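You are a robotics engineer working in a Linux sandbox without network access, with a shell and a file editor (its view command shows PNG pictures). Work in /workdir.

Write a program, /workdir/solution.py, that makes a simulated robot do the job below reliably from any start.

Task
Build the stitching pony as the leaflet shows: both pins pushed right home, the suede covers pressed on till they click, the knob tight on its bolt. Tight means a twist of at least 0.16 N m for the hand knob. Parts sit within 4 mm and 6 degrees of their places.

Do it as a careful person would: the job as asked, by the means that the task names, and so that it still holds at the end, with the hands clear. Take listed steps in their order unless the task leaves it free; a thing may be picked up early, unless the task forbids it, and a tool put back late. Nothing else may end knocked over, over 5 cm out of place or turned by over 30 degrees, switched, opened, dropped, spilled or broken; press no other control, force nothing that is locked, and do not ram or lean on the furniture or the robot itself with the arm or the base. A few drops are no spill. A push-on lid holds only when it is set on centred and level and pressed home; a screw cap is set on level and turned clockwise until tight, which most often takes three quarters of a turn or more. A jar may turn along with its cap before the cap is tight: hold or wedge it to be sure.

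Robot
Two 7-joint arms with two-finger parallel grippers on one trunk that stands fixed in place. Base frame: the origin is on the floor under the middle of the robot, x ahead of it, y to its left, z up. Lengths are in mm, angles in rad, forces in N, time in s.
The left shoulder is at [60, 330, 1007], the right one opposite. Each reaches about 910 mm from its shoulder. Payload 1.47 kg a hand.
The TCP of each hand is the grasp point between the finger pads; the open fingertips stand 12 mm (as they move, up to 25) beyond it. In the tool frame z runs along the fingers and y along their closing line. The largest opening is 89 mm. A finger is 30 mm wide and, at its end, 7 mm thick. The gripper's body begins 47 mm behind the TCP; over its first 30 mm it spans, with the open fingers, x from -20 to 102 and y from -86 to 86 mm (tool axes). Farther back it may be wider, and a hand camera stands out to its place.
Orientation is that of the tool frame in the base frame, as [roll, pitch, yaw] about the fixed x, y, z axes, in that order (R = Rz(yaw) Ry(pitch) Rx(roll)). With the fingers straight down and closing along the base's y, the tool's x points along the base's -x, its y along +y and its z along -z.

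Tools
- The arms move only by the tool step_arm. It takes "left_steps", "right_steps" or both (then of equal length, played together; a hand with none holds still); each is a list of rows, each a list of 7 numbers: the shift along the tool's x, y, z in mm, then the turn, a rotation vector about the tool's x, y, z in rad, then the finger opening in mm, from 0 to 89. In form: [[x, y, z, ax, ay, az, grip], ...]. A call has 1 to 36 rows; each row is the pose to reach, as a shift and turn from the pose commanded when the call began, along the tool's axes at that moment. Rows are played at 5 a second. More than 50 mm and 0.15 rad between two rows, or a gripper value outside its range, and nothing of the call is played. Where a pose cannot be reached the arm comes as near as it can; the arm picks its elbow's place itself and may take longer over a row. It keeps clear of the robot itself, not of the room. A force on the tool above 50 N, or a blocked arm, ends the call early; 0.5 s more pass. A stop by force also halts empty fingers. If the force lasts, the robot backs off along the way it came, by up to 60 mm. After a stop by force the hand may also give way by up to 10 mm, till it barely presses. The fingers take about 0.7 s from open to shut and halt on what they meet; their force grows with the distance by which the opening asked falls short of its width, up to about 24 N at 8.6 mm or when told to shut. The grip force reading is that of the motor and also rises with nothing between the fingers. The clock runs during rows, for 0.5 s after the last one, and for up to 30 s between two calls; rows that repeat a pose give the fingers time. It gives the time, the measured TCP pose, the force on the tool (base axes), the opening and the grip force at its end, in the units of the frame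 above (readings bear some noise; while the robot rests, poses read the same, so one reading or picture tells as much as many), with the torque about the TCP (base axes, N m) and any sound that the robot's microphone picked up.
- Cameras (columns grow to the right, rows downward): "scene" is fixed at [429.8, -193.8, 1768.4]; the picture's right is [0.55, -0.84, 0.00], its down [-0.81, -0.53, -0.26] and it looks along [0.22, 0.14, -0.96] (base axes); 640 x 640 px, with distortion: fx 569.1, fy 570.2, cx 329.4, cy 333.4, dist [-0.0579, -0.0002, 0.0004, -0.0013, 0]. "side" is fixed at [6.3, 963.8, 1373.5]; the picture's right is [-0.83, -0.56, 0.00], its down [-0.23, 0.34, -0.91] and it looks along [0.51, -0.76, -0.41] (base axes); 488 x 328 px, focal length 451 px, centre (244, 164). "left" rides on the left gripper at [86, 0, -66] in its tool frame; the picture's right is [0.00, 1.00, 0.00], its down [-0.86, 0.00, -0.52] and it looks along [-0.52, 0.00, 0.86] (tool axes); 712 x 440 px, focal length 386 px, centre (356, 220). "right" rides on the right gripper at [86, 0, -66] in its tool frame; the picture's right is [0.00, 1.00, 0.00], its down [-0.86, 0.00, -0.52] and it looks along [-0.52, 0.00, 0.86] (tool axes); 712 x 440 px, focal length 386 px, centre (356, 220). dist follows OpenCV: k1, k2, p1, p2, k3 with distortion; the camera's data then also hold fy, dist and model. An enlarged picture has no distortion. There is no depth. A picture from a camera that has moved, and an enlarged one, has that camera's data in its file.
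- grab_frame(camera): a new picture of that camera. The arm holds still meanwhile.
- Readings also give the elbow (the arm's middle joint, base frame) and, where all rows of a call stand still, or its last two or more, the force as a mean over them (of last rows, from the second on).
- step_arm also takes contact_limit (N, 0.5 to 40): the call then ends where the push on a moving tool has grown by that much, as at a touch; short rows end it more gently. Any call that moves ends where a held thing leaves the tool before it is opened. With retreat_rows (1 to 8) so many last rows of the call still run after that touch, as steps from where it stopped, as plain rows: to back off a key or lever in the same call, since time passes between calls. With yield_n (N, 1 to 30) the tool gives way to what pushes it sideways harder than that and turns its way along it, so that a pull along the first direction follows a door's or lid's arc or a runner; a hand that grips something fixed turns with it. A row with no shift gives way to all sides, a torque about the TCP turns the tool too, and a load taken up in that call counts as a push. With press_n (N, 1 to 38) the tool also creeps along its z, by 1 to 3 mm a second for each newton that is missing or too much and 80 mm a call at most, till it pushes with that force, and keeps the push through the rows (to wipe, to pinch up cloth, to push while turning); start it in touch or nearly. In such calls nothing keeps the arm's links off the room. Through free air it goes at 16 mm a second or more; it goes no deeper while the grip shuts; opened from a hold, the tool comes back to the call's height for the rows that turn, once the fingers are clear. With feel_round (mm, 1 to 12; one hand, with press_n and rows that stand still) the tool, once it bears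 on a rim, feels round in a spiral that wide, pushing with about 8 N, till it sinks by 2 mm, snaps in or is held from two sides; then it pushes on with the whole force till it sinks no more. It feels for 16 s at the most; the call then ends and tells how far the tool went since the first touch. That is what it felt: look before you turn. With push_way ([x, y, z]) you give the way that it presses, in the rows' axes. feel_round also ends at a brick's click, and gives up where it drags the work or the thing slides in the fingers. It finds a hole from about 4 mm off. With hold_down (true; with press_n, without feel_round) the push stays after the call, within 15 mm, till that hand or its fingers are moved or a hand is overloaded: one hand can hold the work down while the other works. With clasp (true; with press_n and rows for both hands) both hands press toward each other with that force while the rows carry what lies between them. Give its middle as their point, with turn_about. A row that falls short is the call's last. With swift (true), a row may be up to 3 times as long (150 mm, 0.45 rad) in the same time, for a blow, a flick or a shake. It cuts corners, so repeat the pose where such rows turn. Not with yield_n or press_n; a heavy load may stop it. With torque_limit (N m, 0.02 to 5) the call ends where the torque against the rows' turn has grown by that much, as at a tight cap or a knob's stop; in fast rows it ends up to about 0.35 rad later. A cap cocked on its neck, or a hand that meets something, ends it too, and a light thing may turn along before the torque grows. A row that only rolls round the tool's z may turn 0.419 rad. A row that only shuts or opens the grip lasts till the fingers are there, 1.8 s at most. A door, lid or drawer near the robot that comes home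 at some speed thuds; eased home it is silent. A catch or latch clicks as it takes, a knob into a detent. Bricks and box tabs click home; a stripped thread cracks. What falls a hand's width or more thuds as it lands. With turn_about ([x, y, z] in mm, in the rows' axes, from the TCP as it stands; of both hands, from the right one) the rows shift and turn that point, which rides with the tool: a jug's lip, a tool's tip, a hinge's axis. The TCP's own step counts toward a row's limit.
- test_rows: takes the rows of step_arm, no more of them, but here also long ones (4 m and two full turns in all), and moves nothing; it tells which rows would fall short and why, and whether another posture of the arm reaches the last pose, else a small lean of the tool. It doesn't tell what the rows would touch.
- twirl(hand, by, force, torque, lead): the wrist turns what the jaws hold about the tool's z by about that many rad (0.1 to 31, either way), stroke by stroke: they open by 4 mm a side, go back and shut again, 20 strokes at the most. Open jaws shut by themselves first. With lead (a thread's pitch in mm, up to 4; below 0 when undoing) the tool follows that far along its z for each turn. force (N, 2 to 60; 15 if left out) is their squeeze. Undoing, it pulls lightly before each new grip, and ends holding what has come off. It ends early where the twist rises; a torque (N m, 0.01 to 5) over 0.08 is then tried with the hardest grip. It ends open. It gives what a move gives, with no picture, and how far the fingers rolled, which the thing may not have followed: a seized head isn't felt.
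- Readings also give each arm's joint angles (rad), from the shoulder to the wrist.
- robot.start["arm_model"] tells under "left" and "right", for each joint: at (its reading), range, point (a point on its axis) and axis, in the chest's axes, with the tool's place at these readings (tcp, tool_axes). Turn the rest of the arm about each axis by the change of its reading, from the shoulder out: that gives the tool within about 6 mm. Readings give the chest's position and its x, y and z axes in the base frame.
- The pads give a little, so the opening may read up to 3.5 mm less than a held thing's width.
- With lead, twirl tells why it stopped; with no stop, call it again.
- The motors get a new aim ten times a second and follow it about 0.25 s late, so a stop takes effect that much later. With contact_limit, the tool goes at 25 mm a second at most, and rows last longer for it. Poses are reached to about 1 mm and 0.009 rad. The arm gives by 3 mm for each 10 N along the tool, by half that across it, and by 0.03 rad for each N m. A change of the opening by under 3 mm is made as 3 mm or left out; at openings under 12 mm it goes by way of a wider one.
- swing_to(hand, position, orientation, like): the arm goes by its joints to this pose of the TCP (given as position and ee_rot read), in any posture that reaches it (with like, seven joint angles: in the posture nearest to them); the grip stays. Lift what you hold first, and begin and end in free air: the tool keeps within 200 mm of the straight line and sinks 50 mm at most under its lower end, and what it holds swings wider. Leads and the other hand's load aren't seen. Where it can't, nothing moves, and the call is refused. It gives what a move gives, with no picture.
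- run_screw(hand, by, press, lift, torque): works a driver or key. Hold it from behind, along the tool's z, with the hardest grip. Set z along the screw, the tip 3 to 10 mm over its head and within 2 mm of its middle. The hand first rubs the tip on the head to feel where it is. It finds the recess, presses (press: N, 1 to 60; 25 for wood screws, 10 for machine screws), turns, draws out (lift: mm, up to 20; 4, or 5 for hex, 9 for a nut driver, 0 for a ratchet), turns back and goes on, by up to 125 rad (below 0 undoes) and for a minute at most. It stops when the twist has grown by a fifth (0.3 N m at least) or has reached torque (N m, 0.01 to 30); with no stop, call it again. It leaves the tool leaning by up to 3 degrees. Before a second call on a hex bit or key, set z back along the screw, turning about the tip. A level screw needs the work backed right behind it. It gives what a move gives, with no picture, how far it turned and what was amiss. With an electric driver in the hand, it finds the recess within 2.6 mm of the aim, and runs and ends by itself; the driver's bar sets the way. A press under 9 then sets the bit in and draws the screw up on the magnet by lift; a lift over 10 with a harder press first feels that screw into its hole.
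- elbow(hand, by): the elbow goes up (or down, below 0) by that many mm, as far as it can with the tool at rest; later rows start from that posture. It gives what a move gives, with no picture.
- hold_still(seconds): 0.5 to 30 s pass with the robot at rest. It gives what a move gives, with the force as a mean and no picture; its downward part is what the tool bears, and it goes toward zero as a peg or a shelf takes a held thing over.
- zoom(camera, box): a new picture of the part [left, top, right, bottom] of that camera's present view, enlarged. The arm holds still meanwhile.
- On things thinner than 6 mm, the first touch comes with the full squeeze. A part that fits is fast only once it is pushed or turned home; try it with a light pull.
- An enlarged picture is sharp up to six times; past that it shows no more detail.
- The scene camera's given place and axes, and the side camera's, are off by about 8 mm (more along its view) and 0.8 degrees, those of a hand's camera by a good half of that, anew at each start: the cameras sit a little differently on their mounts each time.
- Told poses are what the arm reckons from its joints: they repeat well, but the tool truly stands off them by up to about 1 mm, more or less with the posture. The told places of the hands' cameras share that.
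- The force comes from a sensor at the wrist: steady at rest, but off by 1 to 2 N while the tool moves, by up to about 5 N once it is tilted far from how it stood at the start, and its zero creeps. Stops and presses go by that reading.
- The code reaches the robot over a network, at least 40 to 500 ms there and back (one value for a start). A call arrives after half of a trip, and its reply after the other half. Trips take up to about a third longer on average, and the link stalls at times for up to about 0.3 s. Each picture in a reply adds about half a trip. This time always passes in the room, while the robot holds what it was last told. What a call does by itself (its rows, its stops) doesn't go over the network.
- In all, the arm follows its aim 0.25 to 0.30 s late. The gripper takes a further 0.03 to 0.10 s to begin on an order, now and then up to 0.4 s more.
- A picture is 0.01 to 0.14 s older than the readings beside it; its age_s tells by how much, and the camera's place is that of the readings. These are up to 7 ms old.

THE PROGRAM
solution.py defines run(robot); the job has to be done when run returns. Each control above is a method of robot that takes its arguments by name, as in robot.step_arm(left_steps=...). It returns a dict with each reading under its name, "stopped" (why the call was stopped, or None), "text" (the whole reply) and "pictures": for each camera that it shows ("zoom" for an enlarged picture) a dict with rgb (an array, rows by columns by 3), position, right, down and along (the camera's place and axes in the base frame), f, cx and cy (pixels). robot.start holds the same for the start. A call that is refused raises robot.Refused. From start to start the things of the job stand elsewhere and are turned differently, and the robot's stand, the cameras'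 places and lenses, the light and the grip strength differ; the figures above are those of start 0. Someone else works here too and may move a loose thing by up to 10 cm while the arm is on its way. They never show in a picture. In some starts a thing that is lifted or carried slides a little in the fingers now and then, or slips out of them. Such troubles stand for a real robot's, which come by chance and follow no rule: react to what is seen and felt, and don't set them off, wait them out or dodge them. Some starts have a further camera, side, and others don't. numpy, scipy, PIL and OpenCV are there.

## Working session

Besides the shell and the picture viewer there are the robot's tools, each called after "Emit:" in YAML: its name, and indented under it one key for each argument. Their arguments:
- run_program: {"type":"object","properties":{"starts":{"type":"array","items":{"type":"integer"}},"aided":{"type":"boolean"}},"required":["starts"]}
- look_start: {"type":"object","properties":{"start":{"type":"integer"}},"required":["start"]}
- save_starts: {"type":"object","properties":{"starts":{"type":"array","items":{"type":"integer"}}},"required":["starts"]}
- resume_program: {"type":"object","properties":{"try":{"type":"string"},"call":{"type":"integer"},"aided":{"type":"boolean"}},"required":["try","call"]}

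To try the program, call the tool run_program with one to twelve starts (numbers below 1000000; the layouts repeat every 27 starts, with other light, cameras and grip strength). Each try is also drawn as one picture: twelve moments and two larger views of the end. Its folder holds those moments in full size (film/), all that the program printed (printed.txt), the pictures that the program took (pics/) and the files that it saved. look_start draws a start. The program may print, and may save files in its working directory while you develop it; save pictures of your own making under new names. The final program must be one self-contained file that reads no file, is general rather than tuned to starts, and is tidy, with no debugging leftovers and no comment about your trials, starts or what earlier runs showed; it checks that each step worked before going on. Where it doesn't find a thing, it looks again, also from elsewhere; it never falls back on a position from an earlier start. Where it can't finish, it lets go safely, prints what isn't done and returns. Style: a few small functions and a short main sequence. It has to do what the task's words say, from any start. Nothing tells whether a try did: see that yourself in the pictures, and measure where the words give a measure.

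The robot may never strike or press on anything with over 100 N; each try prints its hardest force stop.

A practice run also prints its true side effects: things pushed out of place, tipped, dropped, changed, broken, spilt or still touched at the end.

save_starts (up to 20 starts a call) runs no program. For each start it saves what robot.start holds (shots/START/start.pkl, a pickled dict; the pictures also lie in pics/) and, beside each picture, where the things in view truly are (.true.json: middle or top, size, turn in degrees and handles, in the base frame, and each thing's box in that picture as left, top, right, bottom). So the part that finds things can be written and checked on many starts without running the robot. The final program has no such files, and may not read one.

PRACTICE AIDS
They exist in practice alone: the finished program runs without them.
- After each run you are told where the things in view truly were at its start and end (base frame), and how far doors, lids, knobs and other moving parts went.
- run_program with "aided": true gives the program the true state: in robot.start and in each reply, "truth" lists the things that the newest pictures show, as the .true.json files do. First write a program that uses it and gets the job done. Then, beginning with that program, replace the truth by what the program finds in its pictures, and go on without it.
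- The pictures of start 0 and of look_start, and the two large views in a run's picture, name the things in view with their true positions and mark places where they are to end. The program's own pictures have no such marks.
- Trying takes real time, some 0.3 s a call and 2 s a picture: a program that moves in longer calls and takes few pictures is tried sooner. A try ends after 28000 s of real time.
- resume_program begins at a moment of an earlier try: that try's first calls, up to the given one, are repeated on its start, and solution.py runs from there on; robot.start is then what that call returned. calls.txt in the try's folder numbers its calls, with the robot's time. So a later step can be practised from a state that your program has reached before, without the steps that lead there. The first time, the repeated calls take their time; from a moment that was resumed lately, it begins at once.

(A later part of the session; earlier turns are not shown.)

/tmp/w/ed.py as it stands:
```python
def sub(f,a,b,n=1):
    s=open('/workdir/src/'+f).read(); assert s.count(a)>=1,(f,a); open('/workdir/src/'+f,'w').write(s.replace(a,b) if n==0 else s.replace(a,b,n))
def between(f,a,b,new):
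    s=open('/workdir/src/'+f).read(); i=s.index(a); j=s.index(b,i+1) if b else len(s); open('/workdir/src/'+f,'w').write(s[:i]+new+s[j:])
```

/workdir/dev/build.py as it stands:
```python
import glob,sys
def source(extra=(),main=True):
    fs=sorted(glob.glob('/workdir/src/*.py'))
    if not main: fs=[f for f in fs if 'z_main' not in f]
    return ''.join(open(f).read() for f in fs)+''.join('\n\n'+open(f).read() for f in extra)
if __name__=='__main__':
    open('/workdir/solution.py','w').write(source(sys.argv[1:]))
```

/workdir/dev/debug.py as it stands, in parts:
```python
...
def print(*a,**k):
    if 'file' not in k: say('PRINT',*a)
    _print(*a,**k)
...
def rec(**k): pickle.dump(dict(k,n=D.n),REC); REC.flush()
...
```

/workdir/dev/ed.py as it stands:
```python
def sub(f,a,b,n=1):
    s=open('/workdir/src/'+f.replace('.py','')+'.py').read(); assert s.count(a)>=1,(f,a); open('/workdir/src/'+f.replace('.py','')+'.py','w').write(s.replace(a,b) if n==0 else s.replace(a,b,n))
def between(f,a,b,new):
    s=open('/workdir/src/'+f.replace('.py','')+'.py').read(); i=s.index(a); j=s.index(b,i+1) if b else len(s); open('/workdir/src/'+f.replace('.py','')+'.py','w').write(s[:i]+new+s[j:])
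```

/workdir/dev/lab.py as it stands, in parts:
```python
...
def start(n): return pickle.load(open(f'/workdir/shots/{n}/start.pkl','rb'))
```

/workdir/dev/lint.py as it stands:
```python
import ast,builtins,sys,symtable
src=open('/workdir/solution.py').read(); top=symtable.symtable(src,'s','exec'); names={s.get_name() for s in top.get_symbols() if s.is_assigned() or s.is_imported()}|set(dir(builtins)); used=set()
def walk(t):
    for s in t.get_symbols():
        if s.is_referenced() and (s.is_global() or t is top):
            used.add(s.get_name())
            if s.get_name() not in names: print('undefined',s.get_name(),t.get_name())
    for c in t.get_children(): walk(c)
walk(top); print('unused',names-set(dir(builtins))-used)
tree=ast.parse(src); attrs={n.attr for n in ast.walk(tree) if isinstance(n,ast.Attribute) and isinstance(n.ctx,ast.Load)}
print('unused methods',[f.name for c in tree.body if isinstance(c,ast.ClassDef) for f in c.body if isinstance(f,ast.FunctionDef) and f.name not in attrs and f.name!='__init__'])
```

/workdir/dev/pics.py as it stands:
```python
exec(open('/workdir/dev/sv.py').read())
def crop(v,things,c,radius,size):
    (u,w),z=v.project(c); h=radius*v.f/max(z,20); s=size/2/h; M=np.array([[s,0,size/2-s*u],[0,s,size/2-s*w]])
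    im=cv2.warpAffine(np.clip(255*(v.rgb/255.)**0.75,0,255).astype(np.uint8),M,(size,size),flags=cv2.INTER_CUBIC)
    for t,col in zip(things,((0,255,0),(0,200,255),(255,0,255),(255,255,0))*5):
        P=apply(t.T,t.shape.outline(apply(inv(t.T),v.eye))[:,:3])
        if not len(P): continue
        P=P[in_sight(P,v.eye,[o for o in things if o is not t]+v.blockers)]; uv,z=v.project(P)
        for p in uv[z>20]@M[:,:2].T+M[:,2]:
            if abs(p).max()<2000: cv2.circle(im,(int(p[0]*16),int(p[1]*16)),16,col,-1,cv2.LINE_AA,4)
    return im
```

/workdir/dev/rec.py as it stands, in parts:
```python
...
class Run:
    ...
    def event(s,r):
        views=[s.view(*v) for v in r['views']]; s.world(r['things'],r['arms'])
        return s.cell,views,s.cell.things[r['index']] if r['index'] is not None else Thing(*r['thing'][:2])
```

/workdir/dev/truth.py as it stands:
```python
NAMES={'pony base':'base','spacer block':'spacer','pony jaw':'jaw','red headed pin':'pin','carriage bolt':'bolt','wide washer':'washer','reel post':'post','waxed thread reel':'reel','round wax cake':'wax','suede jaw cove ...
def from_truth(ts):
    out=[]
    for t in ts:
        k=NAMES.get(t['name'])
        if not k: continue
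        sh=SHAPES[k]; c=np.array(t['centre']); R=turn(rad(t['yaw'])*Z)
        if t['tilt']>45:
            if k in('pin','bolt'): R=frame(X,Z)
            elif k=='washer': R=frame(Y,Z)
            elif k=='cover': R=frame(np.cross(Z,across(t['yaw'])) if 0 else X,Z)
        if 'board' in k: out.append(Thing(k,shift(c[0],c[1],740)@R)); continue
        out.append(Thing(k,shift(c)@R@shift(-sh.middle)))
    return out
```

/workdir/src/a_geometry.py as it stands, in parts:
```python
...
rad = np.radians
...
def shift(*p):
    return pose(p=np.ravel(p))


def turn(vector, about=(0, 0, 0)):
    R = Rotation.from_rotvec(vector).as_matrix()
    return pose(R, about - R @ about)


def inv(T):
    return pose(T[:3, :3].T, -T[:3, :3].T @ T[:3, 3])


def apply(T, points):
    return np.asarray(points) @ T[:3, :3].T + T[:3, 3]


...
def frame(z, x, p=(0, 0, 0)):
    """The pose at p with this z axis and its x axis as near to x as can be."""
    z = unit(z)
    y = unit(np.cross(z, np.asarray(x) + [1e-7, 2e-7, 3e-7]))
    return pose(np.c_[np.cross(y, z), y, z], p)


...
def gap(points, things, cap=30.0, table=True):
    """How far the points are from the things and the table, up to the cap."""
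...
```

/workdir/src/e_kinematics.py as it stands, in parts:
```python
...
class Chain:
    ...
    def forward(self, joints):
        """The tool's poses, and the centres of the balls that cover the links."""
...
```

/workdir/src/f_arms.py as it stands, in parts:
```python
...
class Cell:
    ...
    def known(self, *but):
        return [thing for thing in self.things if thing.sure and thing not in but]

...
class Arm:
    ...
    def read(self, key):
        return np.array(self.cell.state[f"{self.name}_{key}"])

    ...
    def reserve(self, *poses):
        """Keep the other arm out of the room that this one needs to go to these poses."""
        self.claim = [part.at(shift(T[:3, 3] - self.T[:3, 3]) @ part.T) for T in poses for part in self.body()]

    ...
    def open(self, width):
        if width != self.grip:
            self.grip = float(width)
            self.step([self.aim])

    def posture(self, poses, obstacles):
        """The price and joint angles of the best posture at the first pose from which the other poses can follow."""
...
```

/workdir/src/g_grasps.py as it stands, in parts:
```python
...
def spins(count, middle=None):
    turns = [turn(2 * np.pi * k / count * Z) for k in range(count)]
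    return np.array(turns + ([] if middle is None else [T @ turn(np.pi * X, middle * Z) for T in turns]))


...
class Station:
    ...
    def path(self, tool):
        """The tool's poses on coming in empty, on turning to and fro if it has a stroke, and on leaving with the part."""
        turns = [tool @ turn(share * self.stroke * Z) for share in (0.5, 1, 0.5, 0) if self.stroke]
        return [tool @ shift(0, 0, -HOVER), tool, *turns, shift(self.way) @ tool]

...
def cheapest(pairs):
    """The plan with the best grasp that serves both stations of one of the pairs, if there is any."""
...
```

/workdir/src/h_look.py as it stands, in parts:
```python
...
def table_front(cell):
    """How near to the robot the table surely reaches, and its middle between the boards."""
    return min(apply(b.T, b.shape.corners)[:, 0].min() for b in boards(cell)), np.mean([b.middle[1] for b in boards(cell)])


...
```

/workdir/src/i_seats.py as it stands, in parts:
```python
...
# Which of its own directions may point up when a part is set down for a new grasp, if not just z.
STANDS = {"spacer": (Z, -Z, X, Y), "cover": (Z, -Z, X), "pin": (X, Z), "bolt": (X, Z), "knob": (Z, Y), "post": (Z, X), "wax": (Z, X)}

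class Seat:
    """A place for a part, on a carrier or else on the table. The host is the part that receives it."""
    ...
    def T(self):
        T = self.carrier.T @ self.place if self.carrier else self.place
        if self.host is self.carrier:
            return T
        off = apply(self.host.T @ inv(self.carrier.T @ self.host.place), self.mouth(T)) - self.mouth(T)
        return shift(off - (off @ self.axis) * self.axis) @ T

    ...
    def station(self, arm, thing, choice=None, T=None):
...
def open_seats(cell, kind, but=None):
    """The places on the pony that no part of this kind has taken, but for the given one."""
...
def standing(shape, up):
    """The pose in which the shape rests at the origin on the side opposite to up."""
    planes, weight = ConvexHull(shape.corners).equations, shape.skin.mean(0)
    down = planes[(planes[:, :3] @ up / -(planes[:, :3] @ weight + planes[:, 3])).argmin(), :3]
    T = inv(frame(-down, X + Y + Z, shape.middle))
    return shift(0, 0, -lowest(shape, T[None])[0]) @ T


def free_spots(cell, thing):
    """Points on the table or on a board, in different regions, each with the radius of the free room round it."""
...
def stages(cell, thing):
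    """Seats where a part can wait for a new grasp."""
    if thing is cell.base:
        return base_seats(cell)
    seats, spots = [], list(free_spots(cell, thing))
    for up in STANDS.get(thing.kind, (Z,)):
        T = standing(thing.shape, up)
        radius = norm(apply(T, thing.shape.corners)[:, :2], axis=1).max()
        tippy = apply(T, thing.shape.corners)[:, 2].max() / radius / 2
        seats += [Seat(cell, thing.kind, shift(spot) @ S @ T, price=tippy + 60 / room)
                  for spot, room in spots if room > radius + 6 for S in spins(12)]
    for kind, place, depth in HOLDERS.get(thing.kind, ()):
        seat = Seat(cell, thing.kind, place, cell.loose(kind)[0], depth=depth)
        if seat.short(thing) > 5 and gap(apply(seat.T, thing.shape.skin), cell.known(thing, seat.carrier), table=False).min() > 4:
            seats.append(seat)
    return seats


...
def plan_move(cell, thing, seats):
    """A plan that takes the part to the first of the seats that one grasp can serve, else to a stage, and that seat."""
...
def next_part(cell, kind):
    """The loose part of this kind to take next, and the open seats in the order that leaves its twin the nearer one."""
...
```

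View /tmp/m.jpg

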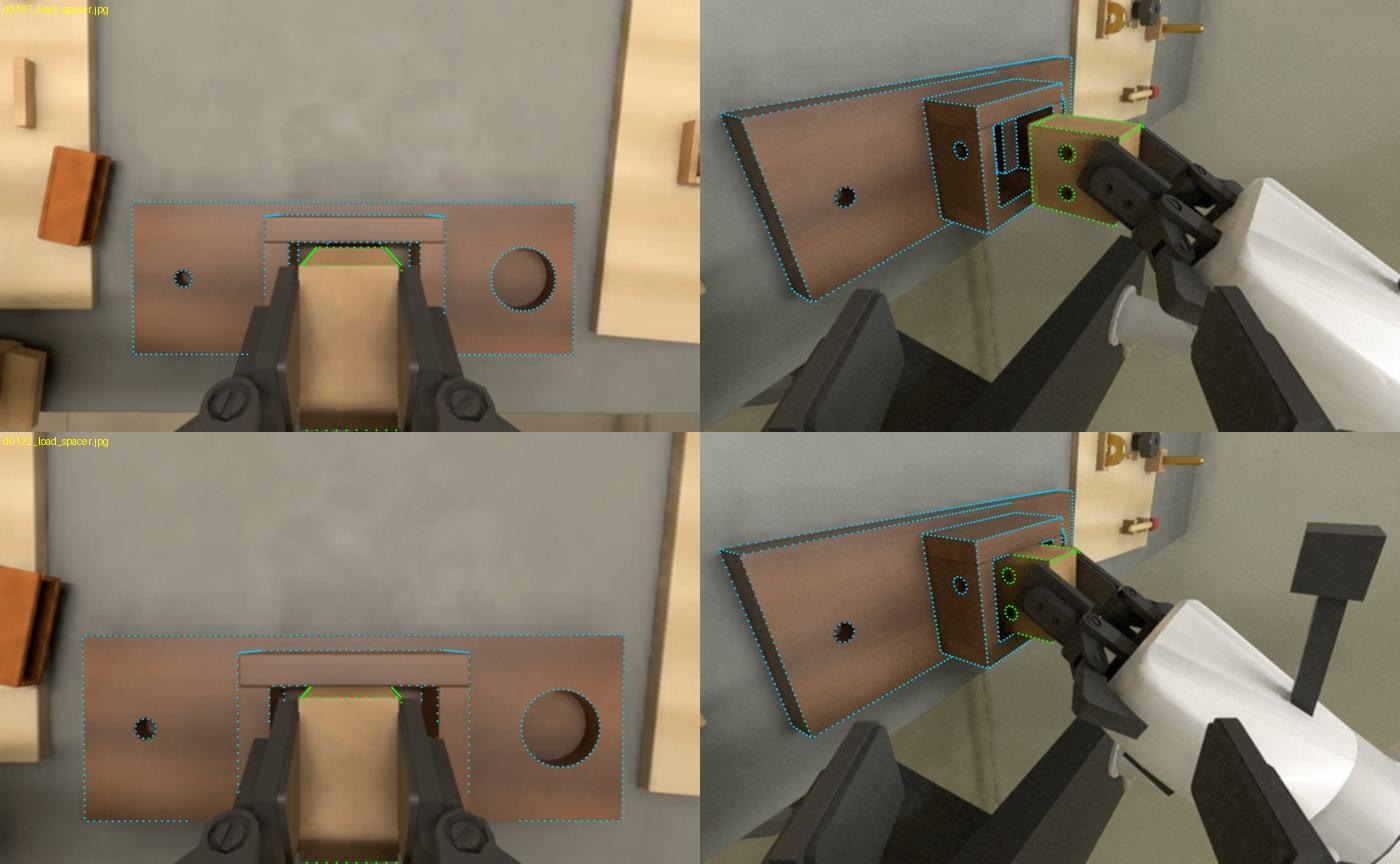

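```bash
cd /workdir && export OMP_NUM_THREADS=1 OPENBLAS_NUM_THREADS=1 && python3 - <<'E'
exec(open('dev/ed.py').read())
sub('i_seats','''STANDS = {"spacer": (Z, -Z, X, Y), "cover": (Z, -Z, X), "pin": (X, Z), "bolt": (X, Z), "knob": (Z, Y), "post": (Z, X), "wax": (Z, X)}''',
'''STANDS = {"spacer": (Z, -Z, X, Y), "jaw": (Z, X, -X), "cover": (Z, -Z, X), "pin": (X, Z), "bolt": (X, Z),
          "knob": (Z, Y), "post": (Z, X), "wax": (Z, X)}''')
sub('i_seats','''        seats += [Seat(cell, thing.kind, shift(spot) @ S @ T, price=tippy + 60 / room)
                  for spot, room in spots if room > radius + 6 for S in spins(12)]
''','''        for (spot, room), S in itertools.product(spots, spins(12)):
            place = shift(spot) @ S @ T
            if room > radius + 6 or room > 50 and gap(apply(place, thing.shape.skin) + 7 * Z, cell.known(thing)).min() > 6:
                seats.append(Seat(cell, thing.kind, place, price=tippy + 60 / room + 3 * (radius > 70)))
''')
E
cat dev/p3.py; cat > /tmp/a.py <<'E'
exec(open('/workdir/dev/rec.py').read())
import time
np.set_printoptions(precision=2,suppress=True,linewidth=200)
R=Run('052_start77')
r=[r for r in R.recs if r['what']=='find' and r['n']==221][0]
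cell,views,_=R.event(r); cell.front=table_front(cell)[0]
for a in cell.arms:
    cell.state[a.name+'_joint angles']=a.chain.rest; a.T=a.aim=a.chain.forward(a.chain.rest)[0]
jaw,seats=next_part(cell,'jaw')
print([(s.round(),round(float(r))) for s,r in free_spots(cell,jaw)])
for up in (X,-X): T=standing(jaw.shape,up); print(T[2,:3])
for k in range(3):
    t=time.time(); f=plan_move(cell,jaw,seats); print(f and (f[0].price,f[1] in seats,f[1].T[:3,3],f[1].T[:3,2],f[1].T[2,:3]),time.time()-t,len(stages(cell,jaw)))
    if not f or f[1] in seats: break
    jaw.T=f[1].T
R=Run('052_start52')
r=[r for r in R.recs if r['what']=='recheck' and r['n']==906][0]
cell,views,knob=R.event(r); arm=cell.right
cell.left.reserve(cell.left.T)
seat,=open_seats(cell,'knob')
spin=inv(seat.T)@knob.T
knob.T = seat.T @ frame(Z, spin[:3, 0], spin[2, 3] * Z)
st=seat.station(arm,knob,T=knob.T); t=time.time()
plan=cheapest([(st,st)]); print(plan.price,plan.start[:3,0],plan.start[:3,3],arm.posture(st.path(plan.start),st.obstacles),time.time()-t)
E
python3 /tmp/a.py | head -40
```

```text
exec(open('/workdir/dev/scene.py').read())
STEP=dict(spacer=0,jaw=2,pin=4,cover=6,bolt=7,washer=8,knob=9,wax=10,post=11,reel=12)
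UPS=dict(spacer=(Z,-Z,X,Y),jaw=(X,-X,Y),pin=(X,Z),cover=(Z,-Z,X,Y),bolt=(X,Z),washer=(Z,),knob=(Z,-Z,X),wax=(Z,-Z,X),post=(X,),reel=(Z,X))
N=int(sys.argv[1])
for kind in sys.argv[2:]:
  kind,_,only=kind.partition(':')
  for k,up in enumerate(UPS[kind]):
    if only and str(k) not in only: continue
    out=[]; t0=time.time()
    for seed in range(N):
        rnd=np.random.default_rng(seed); cell=scene((1,4,9,14,20,22,24,26)[seed%8],STEP[kind]); t=cell.loose(kind)[0]; f,m=table_front(cell)
        while 1:
            p=np.array([rnd.uniform(f+30,f+300),rnd.uniform(m-330,m+330),TABLE]); p[2]+=9*(gap(p+4*Z,boards(cell),table=False)<0)
            t.T=shift(p)@turn(rnd.uniform(0,6.3)*Z)@standing(t.shape,up)
            if gap(apply(t.T,t.shape.skin)+(0,0,1),cell.known(t),table=False).min()>0.3 and gap(apply(t.T,t.shape.skin)+(0,0,12),cell.known(t),table=False).min()>10: break
        s=''
        for step in range(6):
            seats=open_seats(cell,kind); f=plan_move(cell,t,seats)
            s+='.' if not f else '!' if f[1] in seats else 'xyz'[abs(f[1].T[2,:3]).argmax()].upper() if f[1].T[2,:3].sum()>0 else 'xyz'[abs(f[1].T[2,:3]).argmax()]
            if f and f[1] in seats: break
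            if f: t.T=f[1].T
        out.append(s+('' if s[-1]=='!' else f'@{p.astype(int)}'))
    print(kind,up.astype(int),' '.join(out),round(time.time()-t0),flush=True)
[(array([657., 131., 740.]), 66), (array([659., -95., 740.]), 66), (array([555., 391., 749.]), 34), (array([ 553., -203.,  749.]), 48), (array([ 579., -307.,  749.]), 39), (array([659.,  19., 740.]), 68), (array([663., 133., 740.]), 65)]
[1. 0. 0.]
[-1.    0.    0.09]
(np.float64(11.049762001274644), False, array([634.89, 110.6 , 748.  ]), array([ 0.26, -0.97,  0.  ]), array([1., 0., 0.])) 6.4415602684021 84
(np.float64(6.49382219864839), False, array([721.76, 308.96, 749.21]), array([-0.,  0.,  1.]), array([-0., -0.,  1.])) 2.6784508228302 84
(np.float64(2.9574807673337413), True, array([546.87,  -4.64, 766.29]), array([ 0., -0.,  1.]), array([0., 0., 1.])) 0.30811548233032227 83
7.374834001436764 [-0.49 -0.    0.87] [ 611.36 -172.95  866.21] (np.float64(2.5332042455632613), array([-1.  ,  1.21,  0.96,  1.68,  0.65,  1.2 , -2.75])) 2.3492894172668457
```

```bash
cd /workdir && export OMP_NUM_THREADS=1 OPENBLAS_NUM_THREADS=1 && cat > /tmp/a.py <<'E'
exec(open('/workdir/dev/rec.py').read())
import time
np.set_printoptions(precision=2,suppress=True,linewidth=200)
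R=Run('052_start52')
r=[r for r in R.recs if r['what']=='recheck' and r['n']==906][0]
cell,views,knob=R.event(r); arm=cell.right
cell.left.reserve(cell.left.T)
seat,=open_seats(cell,'knob')
spin=inv(seat.T)@knob.T
knob.T = seat.T @ frame(Z, spin[:3, 0], spin[2, 3] * Z)
for j0 in (arm.joints,arm.chain.rest,np.array([-0.829, 1.052, 0.71, 1.644, 0.888, 1.363, -0.267])):
  cell.state['right_joint angles']=j0
  st=seat.station(arm,knob,T=knob.T); t=time.time()
  plan=cheapest([(st,st)]); print(round(plan.price,1),plan.start[:3,0],plan.start[:3,3],arm.posture(st.path(plan.start),st.obstacles),time.time()-t,st.checked.sum())
for a in range(-60,91,30):
    T=plan.start@turn(rad(a)*Z); p,j=arm.posture(st.path(T),st.obstacles)
    b=arm.chain.forward(j)[1]
    print(a,T[:3,0],round(p,1),j,np.array([(gap(b[6:]+s*T[:3,2],cell.known(knob),110)-Chain.RADII[6:]).min() for s in (0,15,30,45,60)]).round(0))
E
python3 /tmp/a.py | head -40
```

```text
7.4 [-0.49 -0.    0.87] [ 611.36 -172.95  866.21] (np.float64(2.5332042455632613), array([-1.  ,  1.21,  0.96,  1.68,  0.65,  1.2 , -2.75])) 2.1916396617889404 120
7.3 [-0.49 -0.    0.87] [ 611.36 -172.95  866.21] (np.float64(2.4764268171002897), array([-0.79,  1.02,  0.67,  1.65,  0.94,  1.38, -2.9 ])) 2.2526895999908447 120
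7.3 [-0.49 -0.    0.87] [ 611.36 -172.95  866.21] (np.float64(2.4764268171002897), array([-0.79,  1.02,  0.67,  1.65,  0.94,  1.38, -2.9 ])) 2.330543279647827 120
-60 [-1.    0.01  0.01] 136.9 [ 0.26  1.07 -0.76  1.62  1.83  2.2   2.21] [21. 21. 22. 22. 22.]
-30 [-0.86  0.    0.51] 137.1 [ 0.2   1.02 -0.67  1.62  1.76  2.14  2.72] [21. 21. 22. 22. 22.]
0 [-0.49 -0.    0.87] 2.5 [-0.79  1.02  0.67  1.65  0.94  1.38 -2.9 ] [19. 18. 18. 19. 22.]
30 [ 0.01 -0.01  1.  ] 1.7 [-0.77  1.    0.63  1.65  0.96  1.4  -2.39] [20. 19. 19. 20. 22.]
60 [ 0.5  -0.01  0.86] 1.5 [-0.64  0.94  0.46  1.64  1.09  1.5  -1.92] [21. 21. 22. 22. 22.]
90 [ 0.87 -0.01  0.49] 1.6 [-0.79  1.02  0.66  1.65  0.94  1.38 -1.33] [20. 19. 19. 19. 22.]
```

```bash
cd /workdir && export OMP_NUM_THREADS=1 OPENBLAS_NUM_THREADS=1 && (timeout 280 python3 dev/p3.py 10 jaw:0 jaw:2 > /tmp/o1 2>&1 & timeout 280 python3 dev/p3.py 10 jaw:1 knob:12 pin:0 > /tmp/o2 2>&1; wait; cat /tmp/o1 /tmp/o2)
```

```text
jaw [1 0 0] Z! Z! Z! Z! Z! Z! ......@[812 -38 740] Z! Z! Z! 50
jaw [0 1 0] ! ! ! ! ......@[762 -79 740] ! ! ! ......@[ 801 -251  740] ! 11
jaw [-1  0  0] ! ! ! ! x! x! ! ! x! ! 20
knob [ 0  0 -1] YZ! YZ! YZ! YZ! YZ! YYZ! YZ! YZ! YZ! YZ! 129
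knob [1 0 0] Z! Z! Z! Z! YZ! Z! Z! Z! Z! Z! 67
pin [1 0 0] ! ! ! X! ! X! ! ! ! ! 19
```

```bash
cd /workdir && python3 dev/build.py && python3 dev/lint.py; cp -r src dev/old/src_053; python3 dev/build.py dev/debug.py
```

```text
unused {'run', 'across'}
unused methods []
```

Emit:
run_program:
  starts: [77,52,55,56,60,62,63,65,66,67]
  aided: true

```text
start 77: the program ran to its end; ended at 2180 s after 1395 calls; force stops 0; side effects: none; picture: runs/053_start77/film.png
truly, at the start (base frame, mm): pony base middle [694.0, 5.0, 769.0], turned -114.0 degrees; spacer block middle [781.0, -208.0, 774.0], turned -135.0 degrees; pony jaw middle [708.0, 445.0, 771.0], turned -82.0 degrees; red headed pin middle [786.0, 369.0, 747.0], turned -150.0 degrees; pony jaw middle [722.0, 301.0, 844.0], turned -82.0 degrees; red headed pin middle [533.0, -315.0, 765.0], turned 174.0 degrees; carriage bolt middle [539.0, 313.0, 765.0], turned 144.0 degrees; wide washer middle [621.0, -203.0, 763.0], turned 176.0 degrees; reel post middle [610.0, -357.0, 784.0], turned 86.0 degrees; waxed thread reel middle [696.0, -348.0, 772.0], turned 110.0 degrees; round wax cake middle [715.0, -285.0, 762.0], turned 86.0 degrees; suede jaw cover middle [770.0, 204.0, 752.0], turned -86.0 degrees; suede jaw cover middle [599.0, 217.0, 756.0], turned -21.0 degrees; hand knob middle [645.0, -246.0, 762.0], turned 121.0 degrees
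truly, at the end (base frame, mm): pony base middle [551.0, 17.0, 769.0], turned -91.0 degrees; spacer block middle [551.0, 17.0, 786.0], turned -91.0 degrees; pony jaw middle [552.0, 33.0, 861.0], turned -91.0 degrees; red headed pin middle [563.0, 35.0, 782.0], turned -82.0 degrees; pony jaw middle [551.0, 1.0, 861.0], turned 88.0 degrees; red headed pin middle [539.0, 0.0, 782.0], turned -1.0 degrees; carriage bolt middle [551.0, 12.0, 864.0], turned -91.0 degrees; wide washer middle [550.0, -18.0, 863.0], turned 179.0 degrees; reel post middle [554.0, 117.0, 781.0], turned 15.0 degrees; waxed thread reel middle [553.0, 117.0, 781.0], turned 127.0 degrees; round wax cake middle [549.0, -82.0, 759.0], turned 179.0 degrees; suede jaw cover middle [551.0, 24.0, 948.0], turned -92.0 degrees; suede jaw cover middle [551.0, 9.0, 949.0], turned 89.0 degrees; hand knob middle [550.0, -35.0, 863.0], turned 1.0 degrees
Starting this step afresh: the left hand got no good hold on the cover
Starting this step afresh: the left hand got no good hold on the cover
Starting this step afresh: the left hand got no good hold on the cover
Starting this step afresh: the left hand got no good hold on the cover
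Starting this step afresh: the left hand got no good hold on the cover
Starting this step afresh: the left hand got no good hold on the cover
Starting this step afresh: the left hand got no good hold on the cover
Starting this step afresh: the left hand got no good hold on the cover
Starting this step afresh: the cover doesn't go in
Starting this step afresh: the cover doesn't go in
Starting this step afresh: the cover sits askew in the hand
The pony is built.
cpu 380 MB 222

start 52: the program ran to its end; ended at 1466 s after 872 calls; force stops 0; side effects: none; picture: runs/053_start52/film.png
truly, at the start (base frame, mm): pony base middle [636.0, -71.0, 769.0], turned 167.0 degrees; spacer block middle [705.0, -194.0, 768.0], turned 5.0 degrees; pony jaw middle [592.0, 207.0, 758.0], turned 85.0 degrees; red headed pin middle [555.0, 237.0, 765.0], turned 179.0 degrees; pony jaw middle [432.0, 162.0, 755.0], turned -25.0 degrees; red headed pin middle [469.0, -419.0, 765.0], turned 178.0 degrees; carriage bolt middle [486.0, 197.0, 765.0], turned 171.0 degrees; wide washer middle [550.0, -301.0, 763.0], turned 180.0 degrees; reel post middle [549.0, -456.0, 784.0], turned 89.0 degrees; waxed thread reel middle [614.0, -461.0, 772.0], turned -171.0 degrees; round wax cake middle [649.0, -378.0, 762.0], turned 89.0 degrees; suede jaw cover middle [718.0, 99.0, 755.0], turned 1.0 degrees; suede jaw cover middle [519.0, 83.0, 756.0], turned 16.0 degrees; hand knob middle [560.0, -402.0, 762.0], turned 127.0 degrees; pony parts board middle [564.0, -377.0, 754.0], turned -91.0 degrees; jaw board middle [581.0, 190.0, 758.0], turned -89.0 degrees
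truly, at the end (base frame, mm): pony base middle [611.0, -91.0, 769.0], turned -91.0 degrees; spacer block middle [611.0, -91.0, 786.0], turned 89.0 degrees; pony jaw middle [611.0, -75.0, 861.0], turned -91.0 degrees; red headed pin middle [624.0, -73.0, 782.0], turned 106.0 degrees; pony jaw middle [611.0, -107.0, 861.0], turned 89.0 degrees; red headed pin middle [599.0, -108.0, 782.0], turned -1.0 degrees; carriage bolt middle [611.0, -96.0, 864.0], turned -90.0 degrees; wide washer middle [611.0, -126.0, 863.0], turned -180.0 degrees; reel post middle [612.0, 10.0, 781.0], turned 44.0 degrees; waxed thread reel middle [612.0, 10.0, 781.0], turned -173.0 degrees; round wax cake middle [610.0, -190.0, 759.0], turned -164.0 degrees; suede jaw cover middle [611.0, -83.0, 949.0], turned 90.0 degrees; suede jaw cover middle [611.0, -100.0, 949.0], turned -91.0 degrees; hand knob middle [611.0, -142.0, 863.0], turned -178.0 degrees; pony parts board middle [565.0, -377.0, 754.0], turned -91.0 degrees
The pony is built.
cpu 288 MB 230

start 55: the program ran to its end; ended at 1598 s after 923 calls; force stops 0; side effects: none; picture: runs/053_start55/film.png
truly, at the start (base frame, mm): pony base middle [709.0, -14.0, 769.0], turned -7.0 degrees; spacer block middle [738.0, -171.0, 777.0], turned -75.0 degrees; pony jaw middle [720.0, 353.0, 844.0], turned -90.0 degrees; red headed pin middle [610.0, 338.0, 765.0], turned 178.0 degrees; pony jaw middle [636.0, 151.0, 757.0], turned 90.0 degrees; red headed pin middle [540.0, -333.0, 765.0], turned 178.0 degrees; carriage bolt middle [540.0, 299.0, 765.0], turned 52.0 degrees; wide washer middle [620.0, -215.0, 763.0], turned -180.0 degrees; reel post middle [620.0, -370.0, 784.0], turned 90.0 degrees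; waxed thread reel middle [720.0, -370.0, 772.0], turned 90.0 degrees; round wax cake middle [689.0, -299.0, 762.0], turned -64.0 degrees; suede jaw cover middle [720.0, 205.0, 761.0], turned -90.0 degrees; suede jaw cover middle [557.0, 178.0, 756.0], turned -128.0 degrees; hand knob middle [606.0, -306.0, 762.0], turned 176.0 degrees; jaw board middle [635.0, 290.0, 758.0], turned -90.0 degrees; pony parts board middle [635.0, -290.0, 754.0], turned -90.0 degrees
truly, at the end (base frame, mm): pony base middle [720.0, 3.0, 769.0], turned -93.0 degrees; spacer block middle [720.0, 3.0, 786.0], turned -93.0 degrees; pony jaw middle [720.0, 19.0, 861.0], turned -93.0 degrees; red headed pin middle [733.0, 20.0, 782.0], turned 134.0 degrees; pony jaw middle [719.0, -13.0, 861.0], turned 87.0 degrees; red headed pin middle [706.0, -13.0, 782.0], turned -3.0 degrees; carriage bolt middle [720.0, -2.0, 864.0], turned -93.0 degrees; wide washer middle [718.0, -32.0, 863.0], turned 177.0 degrees; reel post middle [724.0, 103.0, 781.0], turned 168.0 degrees; waxed thread reel middle [724.0, 104.0, 781.0], turned 172.0 degrees; round wax cake middle [714.0, -96.0, 759.0], turned 32.0 degrees; suede jaw cover middle [720.0, 11.0, 949.0], turned -93.0 degrees; suede jaw cover middle [719.0, -5.0, 949.0], turned 87.0 degrees; hand knob middle [717.0, -48.0, 863.0], turned -3.0 degrees
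Starting this step afresh: the spacer slipped out of the right hand
The pony is built.
cpu 273 MB 227

start 56: the program ran to its end; ended at 1370 s after 853 calls; force stops 0; side effects: none; picture: runs/053_start56/film.png
truly, at the start (base frame, mm): pony base middle [613.0, -114.0, 769.0], turned -96.0 degrees; spacer block middle [721.0, -246.0, 768.0], turned 60.0 degrees; pony jaw middle [646.0, 235.0, 844.0], turned -98.0 degrees; red headed pin middle [535.0, 236.0, 765.0], turned 170.0 degrees; pony jaw middle [511.0, 152.0, 844.0], turned 119.0 degrees; red headed pin middle [490.0, -433.0, 765.0], turned 178.0 degrees; carriage bolt middle [460.0, 207.0, 765.0], turned 59.0 degrees; wide washer middle [570.0, -315.0, 763.0], turned -180.0 degrees; reel post middle [570.0, -470.0, 784.0], turned 90.0 degrees; waxed thread reel middle [670.0, -470.0, 772.0], turned 90.0 degrees; round wax cake middle [654.0, -387.0, 762.0], turned -31.0 degrees; suede jaw cover middle [739.0, 10.0, 747.0], turned 3.0 degrees; suede jaw cover middle [541.0, 100.0, 761.0], turned -98.0 degrees; hand knob middle [554.0, -397.0, 762.0], turned 45.0 degrees; jaw board middle [553.0, 185.0, 758.0], turned -98.0 degrees; pony parts board middle [585.0, -390.0, 754.0], turned -90.0 degrees
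truly, at the end (base frame, mm): pony base middle [511.0, -103.0, 769.0], turned -90.0 degrees; spacer block middle [511.0, -104.0, 786.0], turned 90.0 degrees; pony jaw middle [511.0, -120.0, 861.0], turned 90.0 degrees; red headed pin middle [523.0, -86.0, 782.0], turned 179.0 degrees; pony jaw middle [511.0, -88.0, 861.0], turned -90.0 degrees; red headed pin middle [499.0, -120.0, 782.0], turned 0.0 degrees; carriage bolt middle [512.0, -108.0, 864.0], turned -89.0 degrees; wide washer middle [512.0, -138.0, 863.0], turned -178.0 degrees; reel post middle [512.0, -3.0, 781.0], turned 65.0 degrees; waxed thread reel middle [512.0, -3.0, 781.0], turned 73.0 degrees; round wax cake middle [511.0, -204.0, 759.0], turned 72.0 degrees; suede jaw cover middle [512.0, -112.0, 949.0], turned 90.0 degrees; suede jaw cover middle [511.0, -96.0, 948.0], turned 90.0 degrees; hand knob middle [513.0, -155.0, 863.0], turned -179.0 degrees
The pony is built.
cpu 252 MB 222

start 60: the program ran to its end; ended at 1303 s after 830 calls; force stops 0; side effects: none; picture: runs/053_start60/film.png
truly, at the start (base frame, mm): pony base middle [678.0, -162.0, 769.0], turned -52.0 degrees; spacer block middle [798.0, -337.0, 768.0], turned 46.0 degrees; pony jaw middle [557.0, 239.0, 762.0], turned -90.0 degrees; red headed pin middle [598.0, 271.0, 752.0], turned 175.0 degrees; pony jaw middle [720.0, 113.0, 844.0], turned -90.0 degrees; red headed pin middle [540.0, -483.0, 765.0], turned 178.0 degrees; carriage bolt middle [540.0, 149.0, 765.0], turned 117.0 degrees; wide washer middle [620.0, -365.0, 763.0], turned -180.0 degrees; reel post middle [620.0, -520.0, 784.0], turned 90.0 degrees; waxed thread reel middle [720.0, -520.0, 772.0], turned 90.0 degrees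; round wax cake middle [710.0, -401.0, 762.0], turned -143.0 degrees; suede jaw cover middle [716.0, 1.0, 747.0], turned 83.0 degrees; suede jaw cover middle [569.0, 28.0, 756.0], turned -30.0 degrees; hand knob middle [587.0, -448.0, 762.0], turned 58.0 degrees; pony parts board middle [635.0, -440.0, 754.0], turned -90.0 degrees; jaw board middle [635.0, 140.0, 758.0], turned -90.0 degrees
truly, at the end (base frame, mm): pony base middle [562.0, -163.0, 769.0], turned -90.0 degrees; spacer block middle [562.0, -163.0, 786.0], turned 90.0 degrees; pony jaw middle [562.0, -179.0, 861.0], turned 90.0 degrees; red headed pin middle [574.0, -145.0, 782.0], turned 180.0 degrees; pony jaw middle [562.0, -146.0, 861.0], turned -90.0 degrees; red headed pin middle [550.0, -181.0, 782.0], turned -1.0 degrees; carriage bolt middle [562.0, -167.0, 864.0], turned -180.0 degrees; wide washer middle [562.0, -197.0, 863.0], turned -179.0 degrees; reel post middle [562.0, -62.0, 781.0], turned 73.0 degrees; waxed thread reel middle [563.0, -62.0, 781.0], turned 88.0 degrees; round wax cake middle [563.0, -262.0, 759.0], turned -79.0 degrees; suede jaw cover middle [562.0, -171.0, 949.0], turned -90.0 degrees; suede jaw cover middle [562.0, -154.0, 949.0], turned 89.0 degrees; hand knob middle [562.0, -214.0, 863.0], turned -2.0 degrees
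The pony is built.
cpu 267 MB 229

start 62: the program ran to its end; ended at 1458 s after 870 calls; force stops 0; side effects: none; picture: runs/053_start62/film.png
truly, at the start (base frame, mm): pony base middle [610.0, -43.0, 769.0], turned -11.0 degrees; spacer block middle [698.0, -224.0, 777.0], turned -17.0 degrees; pony jaw middle [664.0, 327.0, 844.0], turned -83.0 degrees; red headed pin middle [557.0, 298.0, 765.0], turned -175.0 degrees; pony jaw middle [604.0, 304.0, 758.0], turned 99.0 degrees; red headed pin middle [491.0, -382.0, 765.0], turned 178.0 degrees; carriage bolt middle [492.0, 251.0, 765.0], turned 59.0 degrees; wide washer middle [571.0, -264.0, 763.0], turned -180.0 degrees; reel post middle [571.0, -419.0, 784.0], turned 90.0 degrees; waxed thread reel middle [671.0, -419.0, 772.0], turned 90.0 degrees; round wax cake middle [671.0, -339.0, 762.0], turned 90.0 degrees; suede jaw cover middle [745.0, 151.0, 752.0], turned -11.0 degrees; suede jaw cover middle [599.0, 169.0, 761.0], turned -83.0 degrees; hand knob middle [592.0, -368.0, 762.0], turned -137.0 degrees; jaw board middle [588.0, 254.0, 758.0], turned -83.0 degrees; flannel middle [746.0, 495.0, 761.0], its own corners [[767.0, 485.0, 741.0], [671.0, 518.0, 741.0], [802.0, 423.0, 769.0], [876.0, 439.0, 745.0]], 25% lying open
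truly, at the end (base frame, mm): pony base middle [511.0, -48.0, 769.0], turned -91.0 degrees; spacer block middle [511.0, -48.0, 786.0], turned -92.0 degrees; pony jaw middle [511.0, -31.0, 861.0], turned -92.0 degrees; red headed pin middle [524.0, -31.0, 782.0], turned 179.0 degrees; pony jaw middle [511.0, -64.0, 861.0], turned 88.0 degrees; red headed pin middle [498.0, -64.0, 782.0], turned -2.0 degrees; carriage bolt middle [511.0, -52.0, 864.0], turned -92.0 degrees; wide washer middle [510.0, -82.0, 863.0], turned 179.0 degrees; reel post middle [514.0, 53.0, 781.0], turned 103.0 degrees; waxed thread reel middle [514.0, 53.0, 781.0], turned 118.0 degrees; round wax cake middle [508.0, -146.0, 759.0], turned -167.0 degrees; suede jaw cover middle [511.0, -56.0, 949.0], turned 88.0 degrees; suede jaw cover middle [511.0, -39.0, 949.0], turned 88.0 degrees; hand knob middle [510.0, -99.0, 863.0], turned -4.0 degrees
The pony is built.
cpu 297 MB 223

start 63: the program ran to its end; ended at 1333 s after 757 calls; force stops 0; side effects: none; picture: runs/053_start63/film.png
truly, at the start (base frame, mm): pony base middle [633.0, -145.0, 769.0], turned -3.0 degrees; spacer block middle [723.0, -280.0, 777.0], turned 147.0 degrees; pony jaw middle [650.0, 232.0, 844.0], turned -97.0 degrees; red headed pin middle [539.0, 228.0, 765.0], turned 171.0 degrees; pony jaw middle [639.0, 194.0, 843.0], turned 81.0 degrees; red headed pin middle [506.0, -422.0, 765.0], turned 177.0 degrees; carriage bolt middle [464.0, 198.0, 765.0], turned 38.0 degrees; wide washer middle [588.0, -305.0, 763.0], turned 179.0 degrees; reel post middle [585.0, -460.0, 784.0], turned 89.0 degrees; waxed thread reel middle [635.0, -465.0, 772.0], turned -62.0 degrees;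 round wax cake middle [667.0, -397.0, 762.0], turned -58.0 degrees; suede jaw cover middle [751.0, 68.0, 747.0], turned -53.0 degrees; suede jaw cover middle [518.0, 64.0, 756.0], turned -103.0 degrees; hand knob middle [594.0, -354.0, 762.0], turned -130.0 degrees; jaw board middle [558.0, 177.0, 758.0], turned -97.0 degrees; pony parts board middle [602.0, -380.0, 754.0], turned -91.0 degrees
truly, at the end (base frame, mm): pony base middle [518.0, -115.0, 769.0], turned -90.0 degrees; spacer block middle [518.0, -115.0, 786.0], turned -89.0 degrees; pony jaw middle [518.0, -99.0, 861.0], turned -89.0 degrees; red headed pin middle [530.0, -97.0, 782.0], turned 102.0 degrees; pony jaw middle [519.0, -131.0, 861.0], turned 91.0 degrees; red headed pin middle [506.0, -133.0, 782.0], turned 0.0 degrees; carriage bolt middle [519.0, -120.0, 864.0], turned -89.0 degrees; wide washer middle [520.0, -150.0, 863.0], turned -174.0 degrees; reel post middle [518.0, -15.0, 781.0], turned 100.0 degrees; waxed thread reel middle [519.0, -16.0, 781.0], turned -171.0 degrees; round wax cake middle [520.0, -216.0, 759.0], turned 49.0 degrees; suede jaw cover middle [518.0, -108.0, 948.0], turned 90.0 degrees; suede jaw cover middle [518.0, -124.0, 949.0], turned 91.0 degrees; hand knob middle [520.0, -167.0, 863.0], turned 0.0 degrees
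The pony is built.
cpu 242 MB 227

start 65: the program ran to its end; ended at 1487 s after 924 calls; force stops 0; side effects: none; picture: runs/053_start65/film.png
truly, at the start (base frame, mm): pony base middle [670.0, -127.0, 769.0], turned -38.0 degrees; spacer block middle [763.0, -308.0, 768.0], turned -98.0 degrees; pony jaw middle [721.0, 307.0, 753.0], turned -18.0 degrees; red headed pin middle [567.0, 317.0, 753.0], turned -65.0 degrees; pony jaw middle [631.0, 196.0, 844.0], turned -18.0 degrees; red headed pin middle [490.0, -433.0, 765.0], turned 178.0 degrees; carriage bolt middle [509.0, 211.0, 765.0], turned -22.0 degrees; wide washer middle [570.0, -315.0, 763.0], turned -180.0 degrees; reel post middle [570.0, -470.0, 784.0], turned 90.0 degrees; waxed thread reel middle [656.0, -378.0, 772.0], turned 180.0 degrees; round wax cake middle [611.0, -450.0, 762.0], turned -70.0 degrees; suede jaw cover middle [744.0, 91.0, 753.0], turned -3.0 degrees; suede jaw cover middle [608.0, 72.0, 755.0], turned -93.0 degrees; hand knob middle [582.0, -356.0, 762.0], turned -175.0 degrees; jaw board middle [604.0, 198.0, 758.0], turned -93.0 degrees; pony parts board middle [585.0, -390.0, 754.0], turned -90.0 degrees
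truly, at the end (base frame, mm): pony base middle [508.0, -98.0, 769.0], turned -91.0 degrees; spacer block middle [508.0, -98.0, 786.0], turned -91.0 degrees; pony jaw middle [508.0, -82.0, 861.0], turned -91.0 degrees; red headed pin middle [521.0, -80.0, 782.0], turned -2.0 degrees; pony jaw middle [508.0, -114.0, 861.0], turned 89.0 degrees; red headed pin middle [496.0, -114.0, 782.0], turned 156.0 degrees; carriage bolt middle [508.0, -103.0, 864.0], turned -91.0 degrees; wide washer middle [508.0, -133.0, 863.0], turned -176.0 degrees; reel post middle [511.0, 3.0, 781.0], turned -18.0 degrees; waxed thread reel middle [510.0, 3.0, 781.0], turned -175.0 degrees; round wax cake middle [506.0, -197.0, 759.0], turned -26.0 degrees; suede jaw cover middle [508.0, -106.0, 949.0], turned 89.0 degrees; suede jaw cover middle [508.0, -90.0, 948.0], turned -91.0 degrees; hand knob middle [508.0, -149.0, 863.0], turned 0.0 degrees
Starting this step afresh: the base slipped out of the right hand
Starting this step afresh: the cover slipped out of the left hand
The pony is built.
cpu 276 MB 226

start 66: the program ran to its end; ended at 1488 s after 922 calls; force stops 0; side effects: none; picture: runs/053_start66/film.png
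truly, at the start (base frame, mm): pony base middle [663.0, -117.0, 769.0], turned 7.0 degrees; spacer block middle [736.0, -221.0, 768.0], turned -153.0 degrees; pony jaw middle [634.0, 166.0, 769.0], turned 177.0 degrees; red headed pin middle [611.0, 189.0, 765.0], turned 0.0 degrees; pony jaw middle [720.0, 113.0, 844.0], turned -90.0 degrees; red headed pin middle [531.0, -458.0, 765.0], turned 177.0 degrees; carriage bolt middle [540.0, 149.0, 765.0], turned 135.0 degrees; wide washer middle [613.0, -341.0, 763.0], turned 180.0 degrees; reel post middle [611.0, -496.0, 784.0], turned 89.0 degrees; waxed thread reel middle [711.0, -498.0, 772.0], turned 89.0 degrees; round wax cake middle [702.0, -423.0, 762.0], turned -23.0 degrees; suede jaw cover middle [799.0, 86.0, 747.0], turned 108.0 degrees; suede jaw cover middle [673.0, 47.0, 756.0], turned 164.0 degrees; hand knob middle [592.0, -446.0, 762.0], turned 75.0 degrees; pony parts board middle [627.0, -416.0, 754.0], turned -91.0 degrees; jaw board middle [635.0, 140.0, 758.0], turned -90.0 degrees
truly, at the end (base frame, mm): pony base middle [553.0, -133.0, 769.0], turned -90.0 degrees; spacer block middle [552.0, -133.0, 786.0], turned -90.0 degrees; pony jaw middle [553.0, -149.0, 861.0], turned 90.0 degrees; red headed pin middle [564.0, -115.0, 782.0], turned 179.0 degrees; pony jaw middle [552.0, -117.0, 861.0], turned -90.0 degrees; red headed pin middle [541.0, -150.0, 782.0], turned 0.0 degrees; carriage bolt middle [552.0, -138.0, 864.0], turned 180.0 degrees; wide washer middle [552.0, -168.0, 863.0], turned -179.0 degrees; reel post middle [552.0, -32.0, 781.0], turned 102.0 degrees; waxed thread reel middle [552.0, -32.0, 781.0], turned 79.0 degrees; round wax cake middle [553.0, -232.0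, 759.0], turned 81.0 degrees; suede jaw cover middle [552.0, -124.0, 949.0], turned 90.0 degrees; suede jaw cover middle [553.0, -142.0, 949.0], turned 91.0 degrees; hand knob middle [552.0, -184.0, 863.0], turned -2.0 degrees
The pony is built.
cpu 288 MB 227

start 67: the program ran to its end; ended at 1401 s after 871 calls; force stops 0; side effects: none; picture: runs/053_start67/film.png
truly, at the start (base frame, mm): pony base middle [605.0, 61.0, 769.0], turned 177.0 degrees; spacer block middle [716.0, -78.0, 768.0], turned 56.0 degrees; pony jaw middle [701.0, 312.0, 753.0], turned 0.0 degrees; red headed pin middle [560.0, 338.0, 765.0], turned 178.0 degrees; pony jaw middle [565.0, 254.0, 844.0], turned -62.0 degrees; red headed pin middle [471.0, -332.0, 765.0], turned 176.0 degrees; carriage bolt middle [490.0, 299.0, 765.0], turned -112.0 degrees; wide washer middle [555.0, -217.0, 763.0], turned 178.0 degrees; reel post middle [549.0, -372.0, 784.0], turned 88.0 degrees; waxed thread reel middle [594.0, -374.0, 772.0], turned 124.0 degrees; round wax cake middle [654.0, -260.0, 762.0], turned 12.0 degrees; suede jaw cover middle [728.0, 205.0, 754.0], turned 0.0 degrees; suede jaw cover middle [527.0, 185.0, 756.0], turned 33.0 degrees; hand knob middle [588.0, -301.0, 762.0], turned 106.0 degrees; pony parts board middle [567.0, -292.0, 754.0], turned -92.0 degrees; jaw board middle [585.0, 290.0, 758.0], turned -90.0 degrees
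truly, at the end (base frame, mm): pony base middle [509.0, 0.0, 769.0], turned -90.0 degrees; spacer block middle [509.0, -1.0, 786.0], turned 90.0 degrees; pony jaw middle [509.0, -17.0, 861.0], turned 90.0 degrees; red headed pin middle [520.0, 17.0, 782.0], turned 180.0 degrees; pony jaw middle [509.0, 16.0, 861.0], turned -90.0 degrees; red headed pin middle [496.0, -17.0, 782.0], turned -1.0 degrees; carriage bolt middle [509.0, -5.0, 864.0], turned -89.0 degrees; wide washer middle [509.0, -35.0, 863.0], turned -179.0 degrees; reel post middle [509.0, 99.0, 781.0], turned 22.0 degrees; waxed thread reel middle [509.0, 99.0, 781.0], turned 9.0 degrees; round wax cake middle [509.0, -100.0, 759.0], turned 126.0 degrees; suede jaw cover middle [509.0, 8.0, 949.0], turned 90.0 degrees; suede jaw cover middle [509.0, -9.0, 949.0], turned 90.0 degrees; hand knob middle [510.0, -52.0, 863.0], turned -178.0 degrees
The pony is built.
cpu 289 MB 231
```

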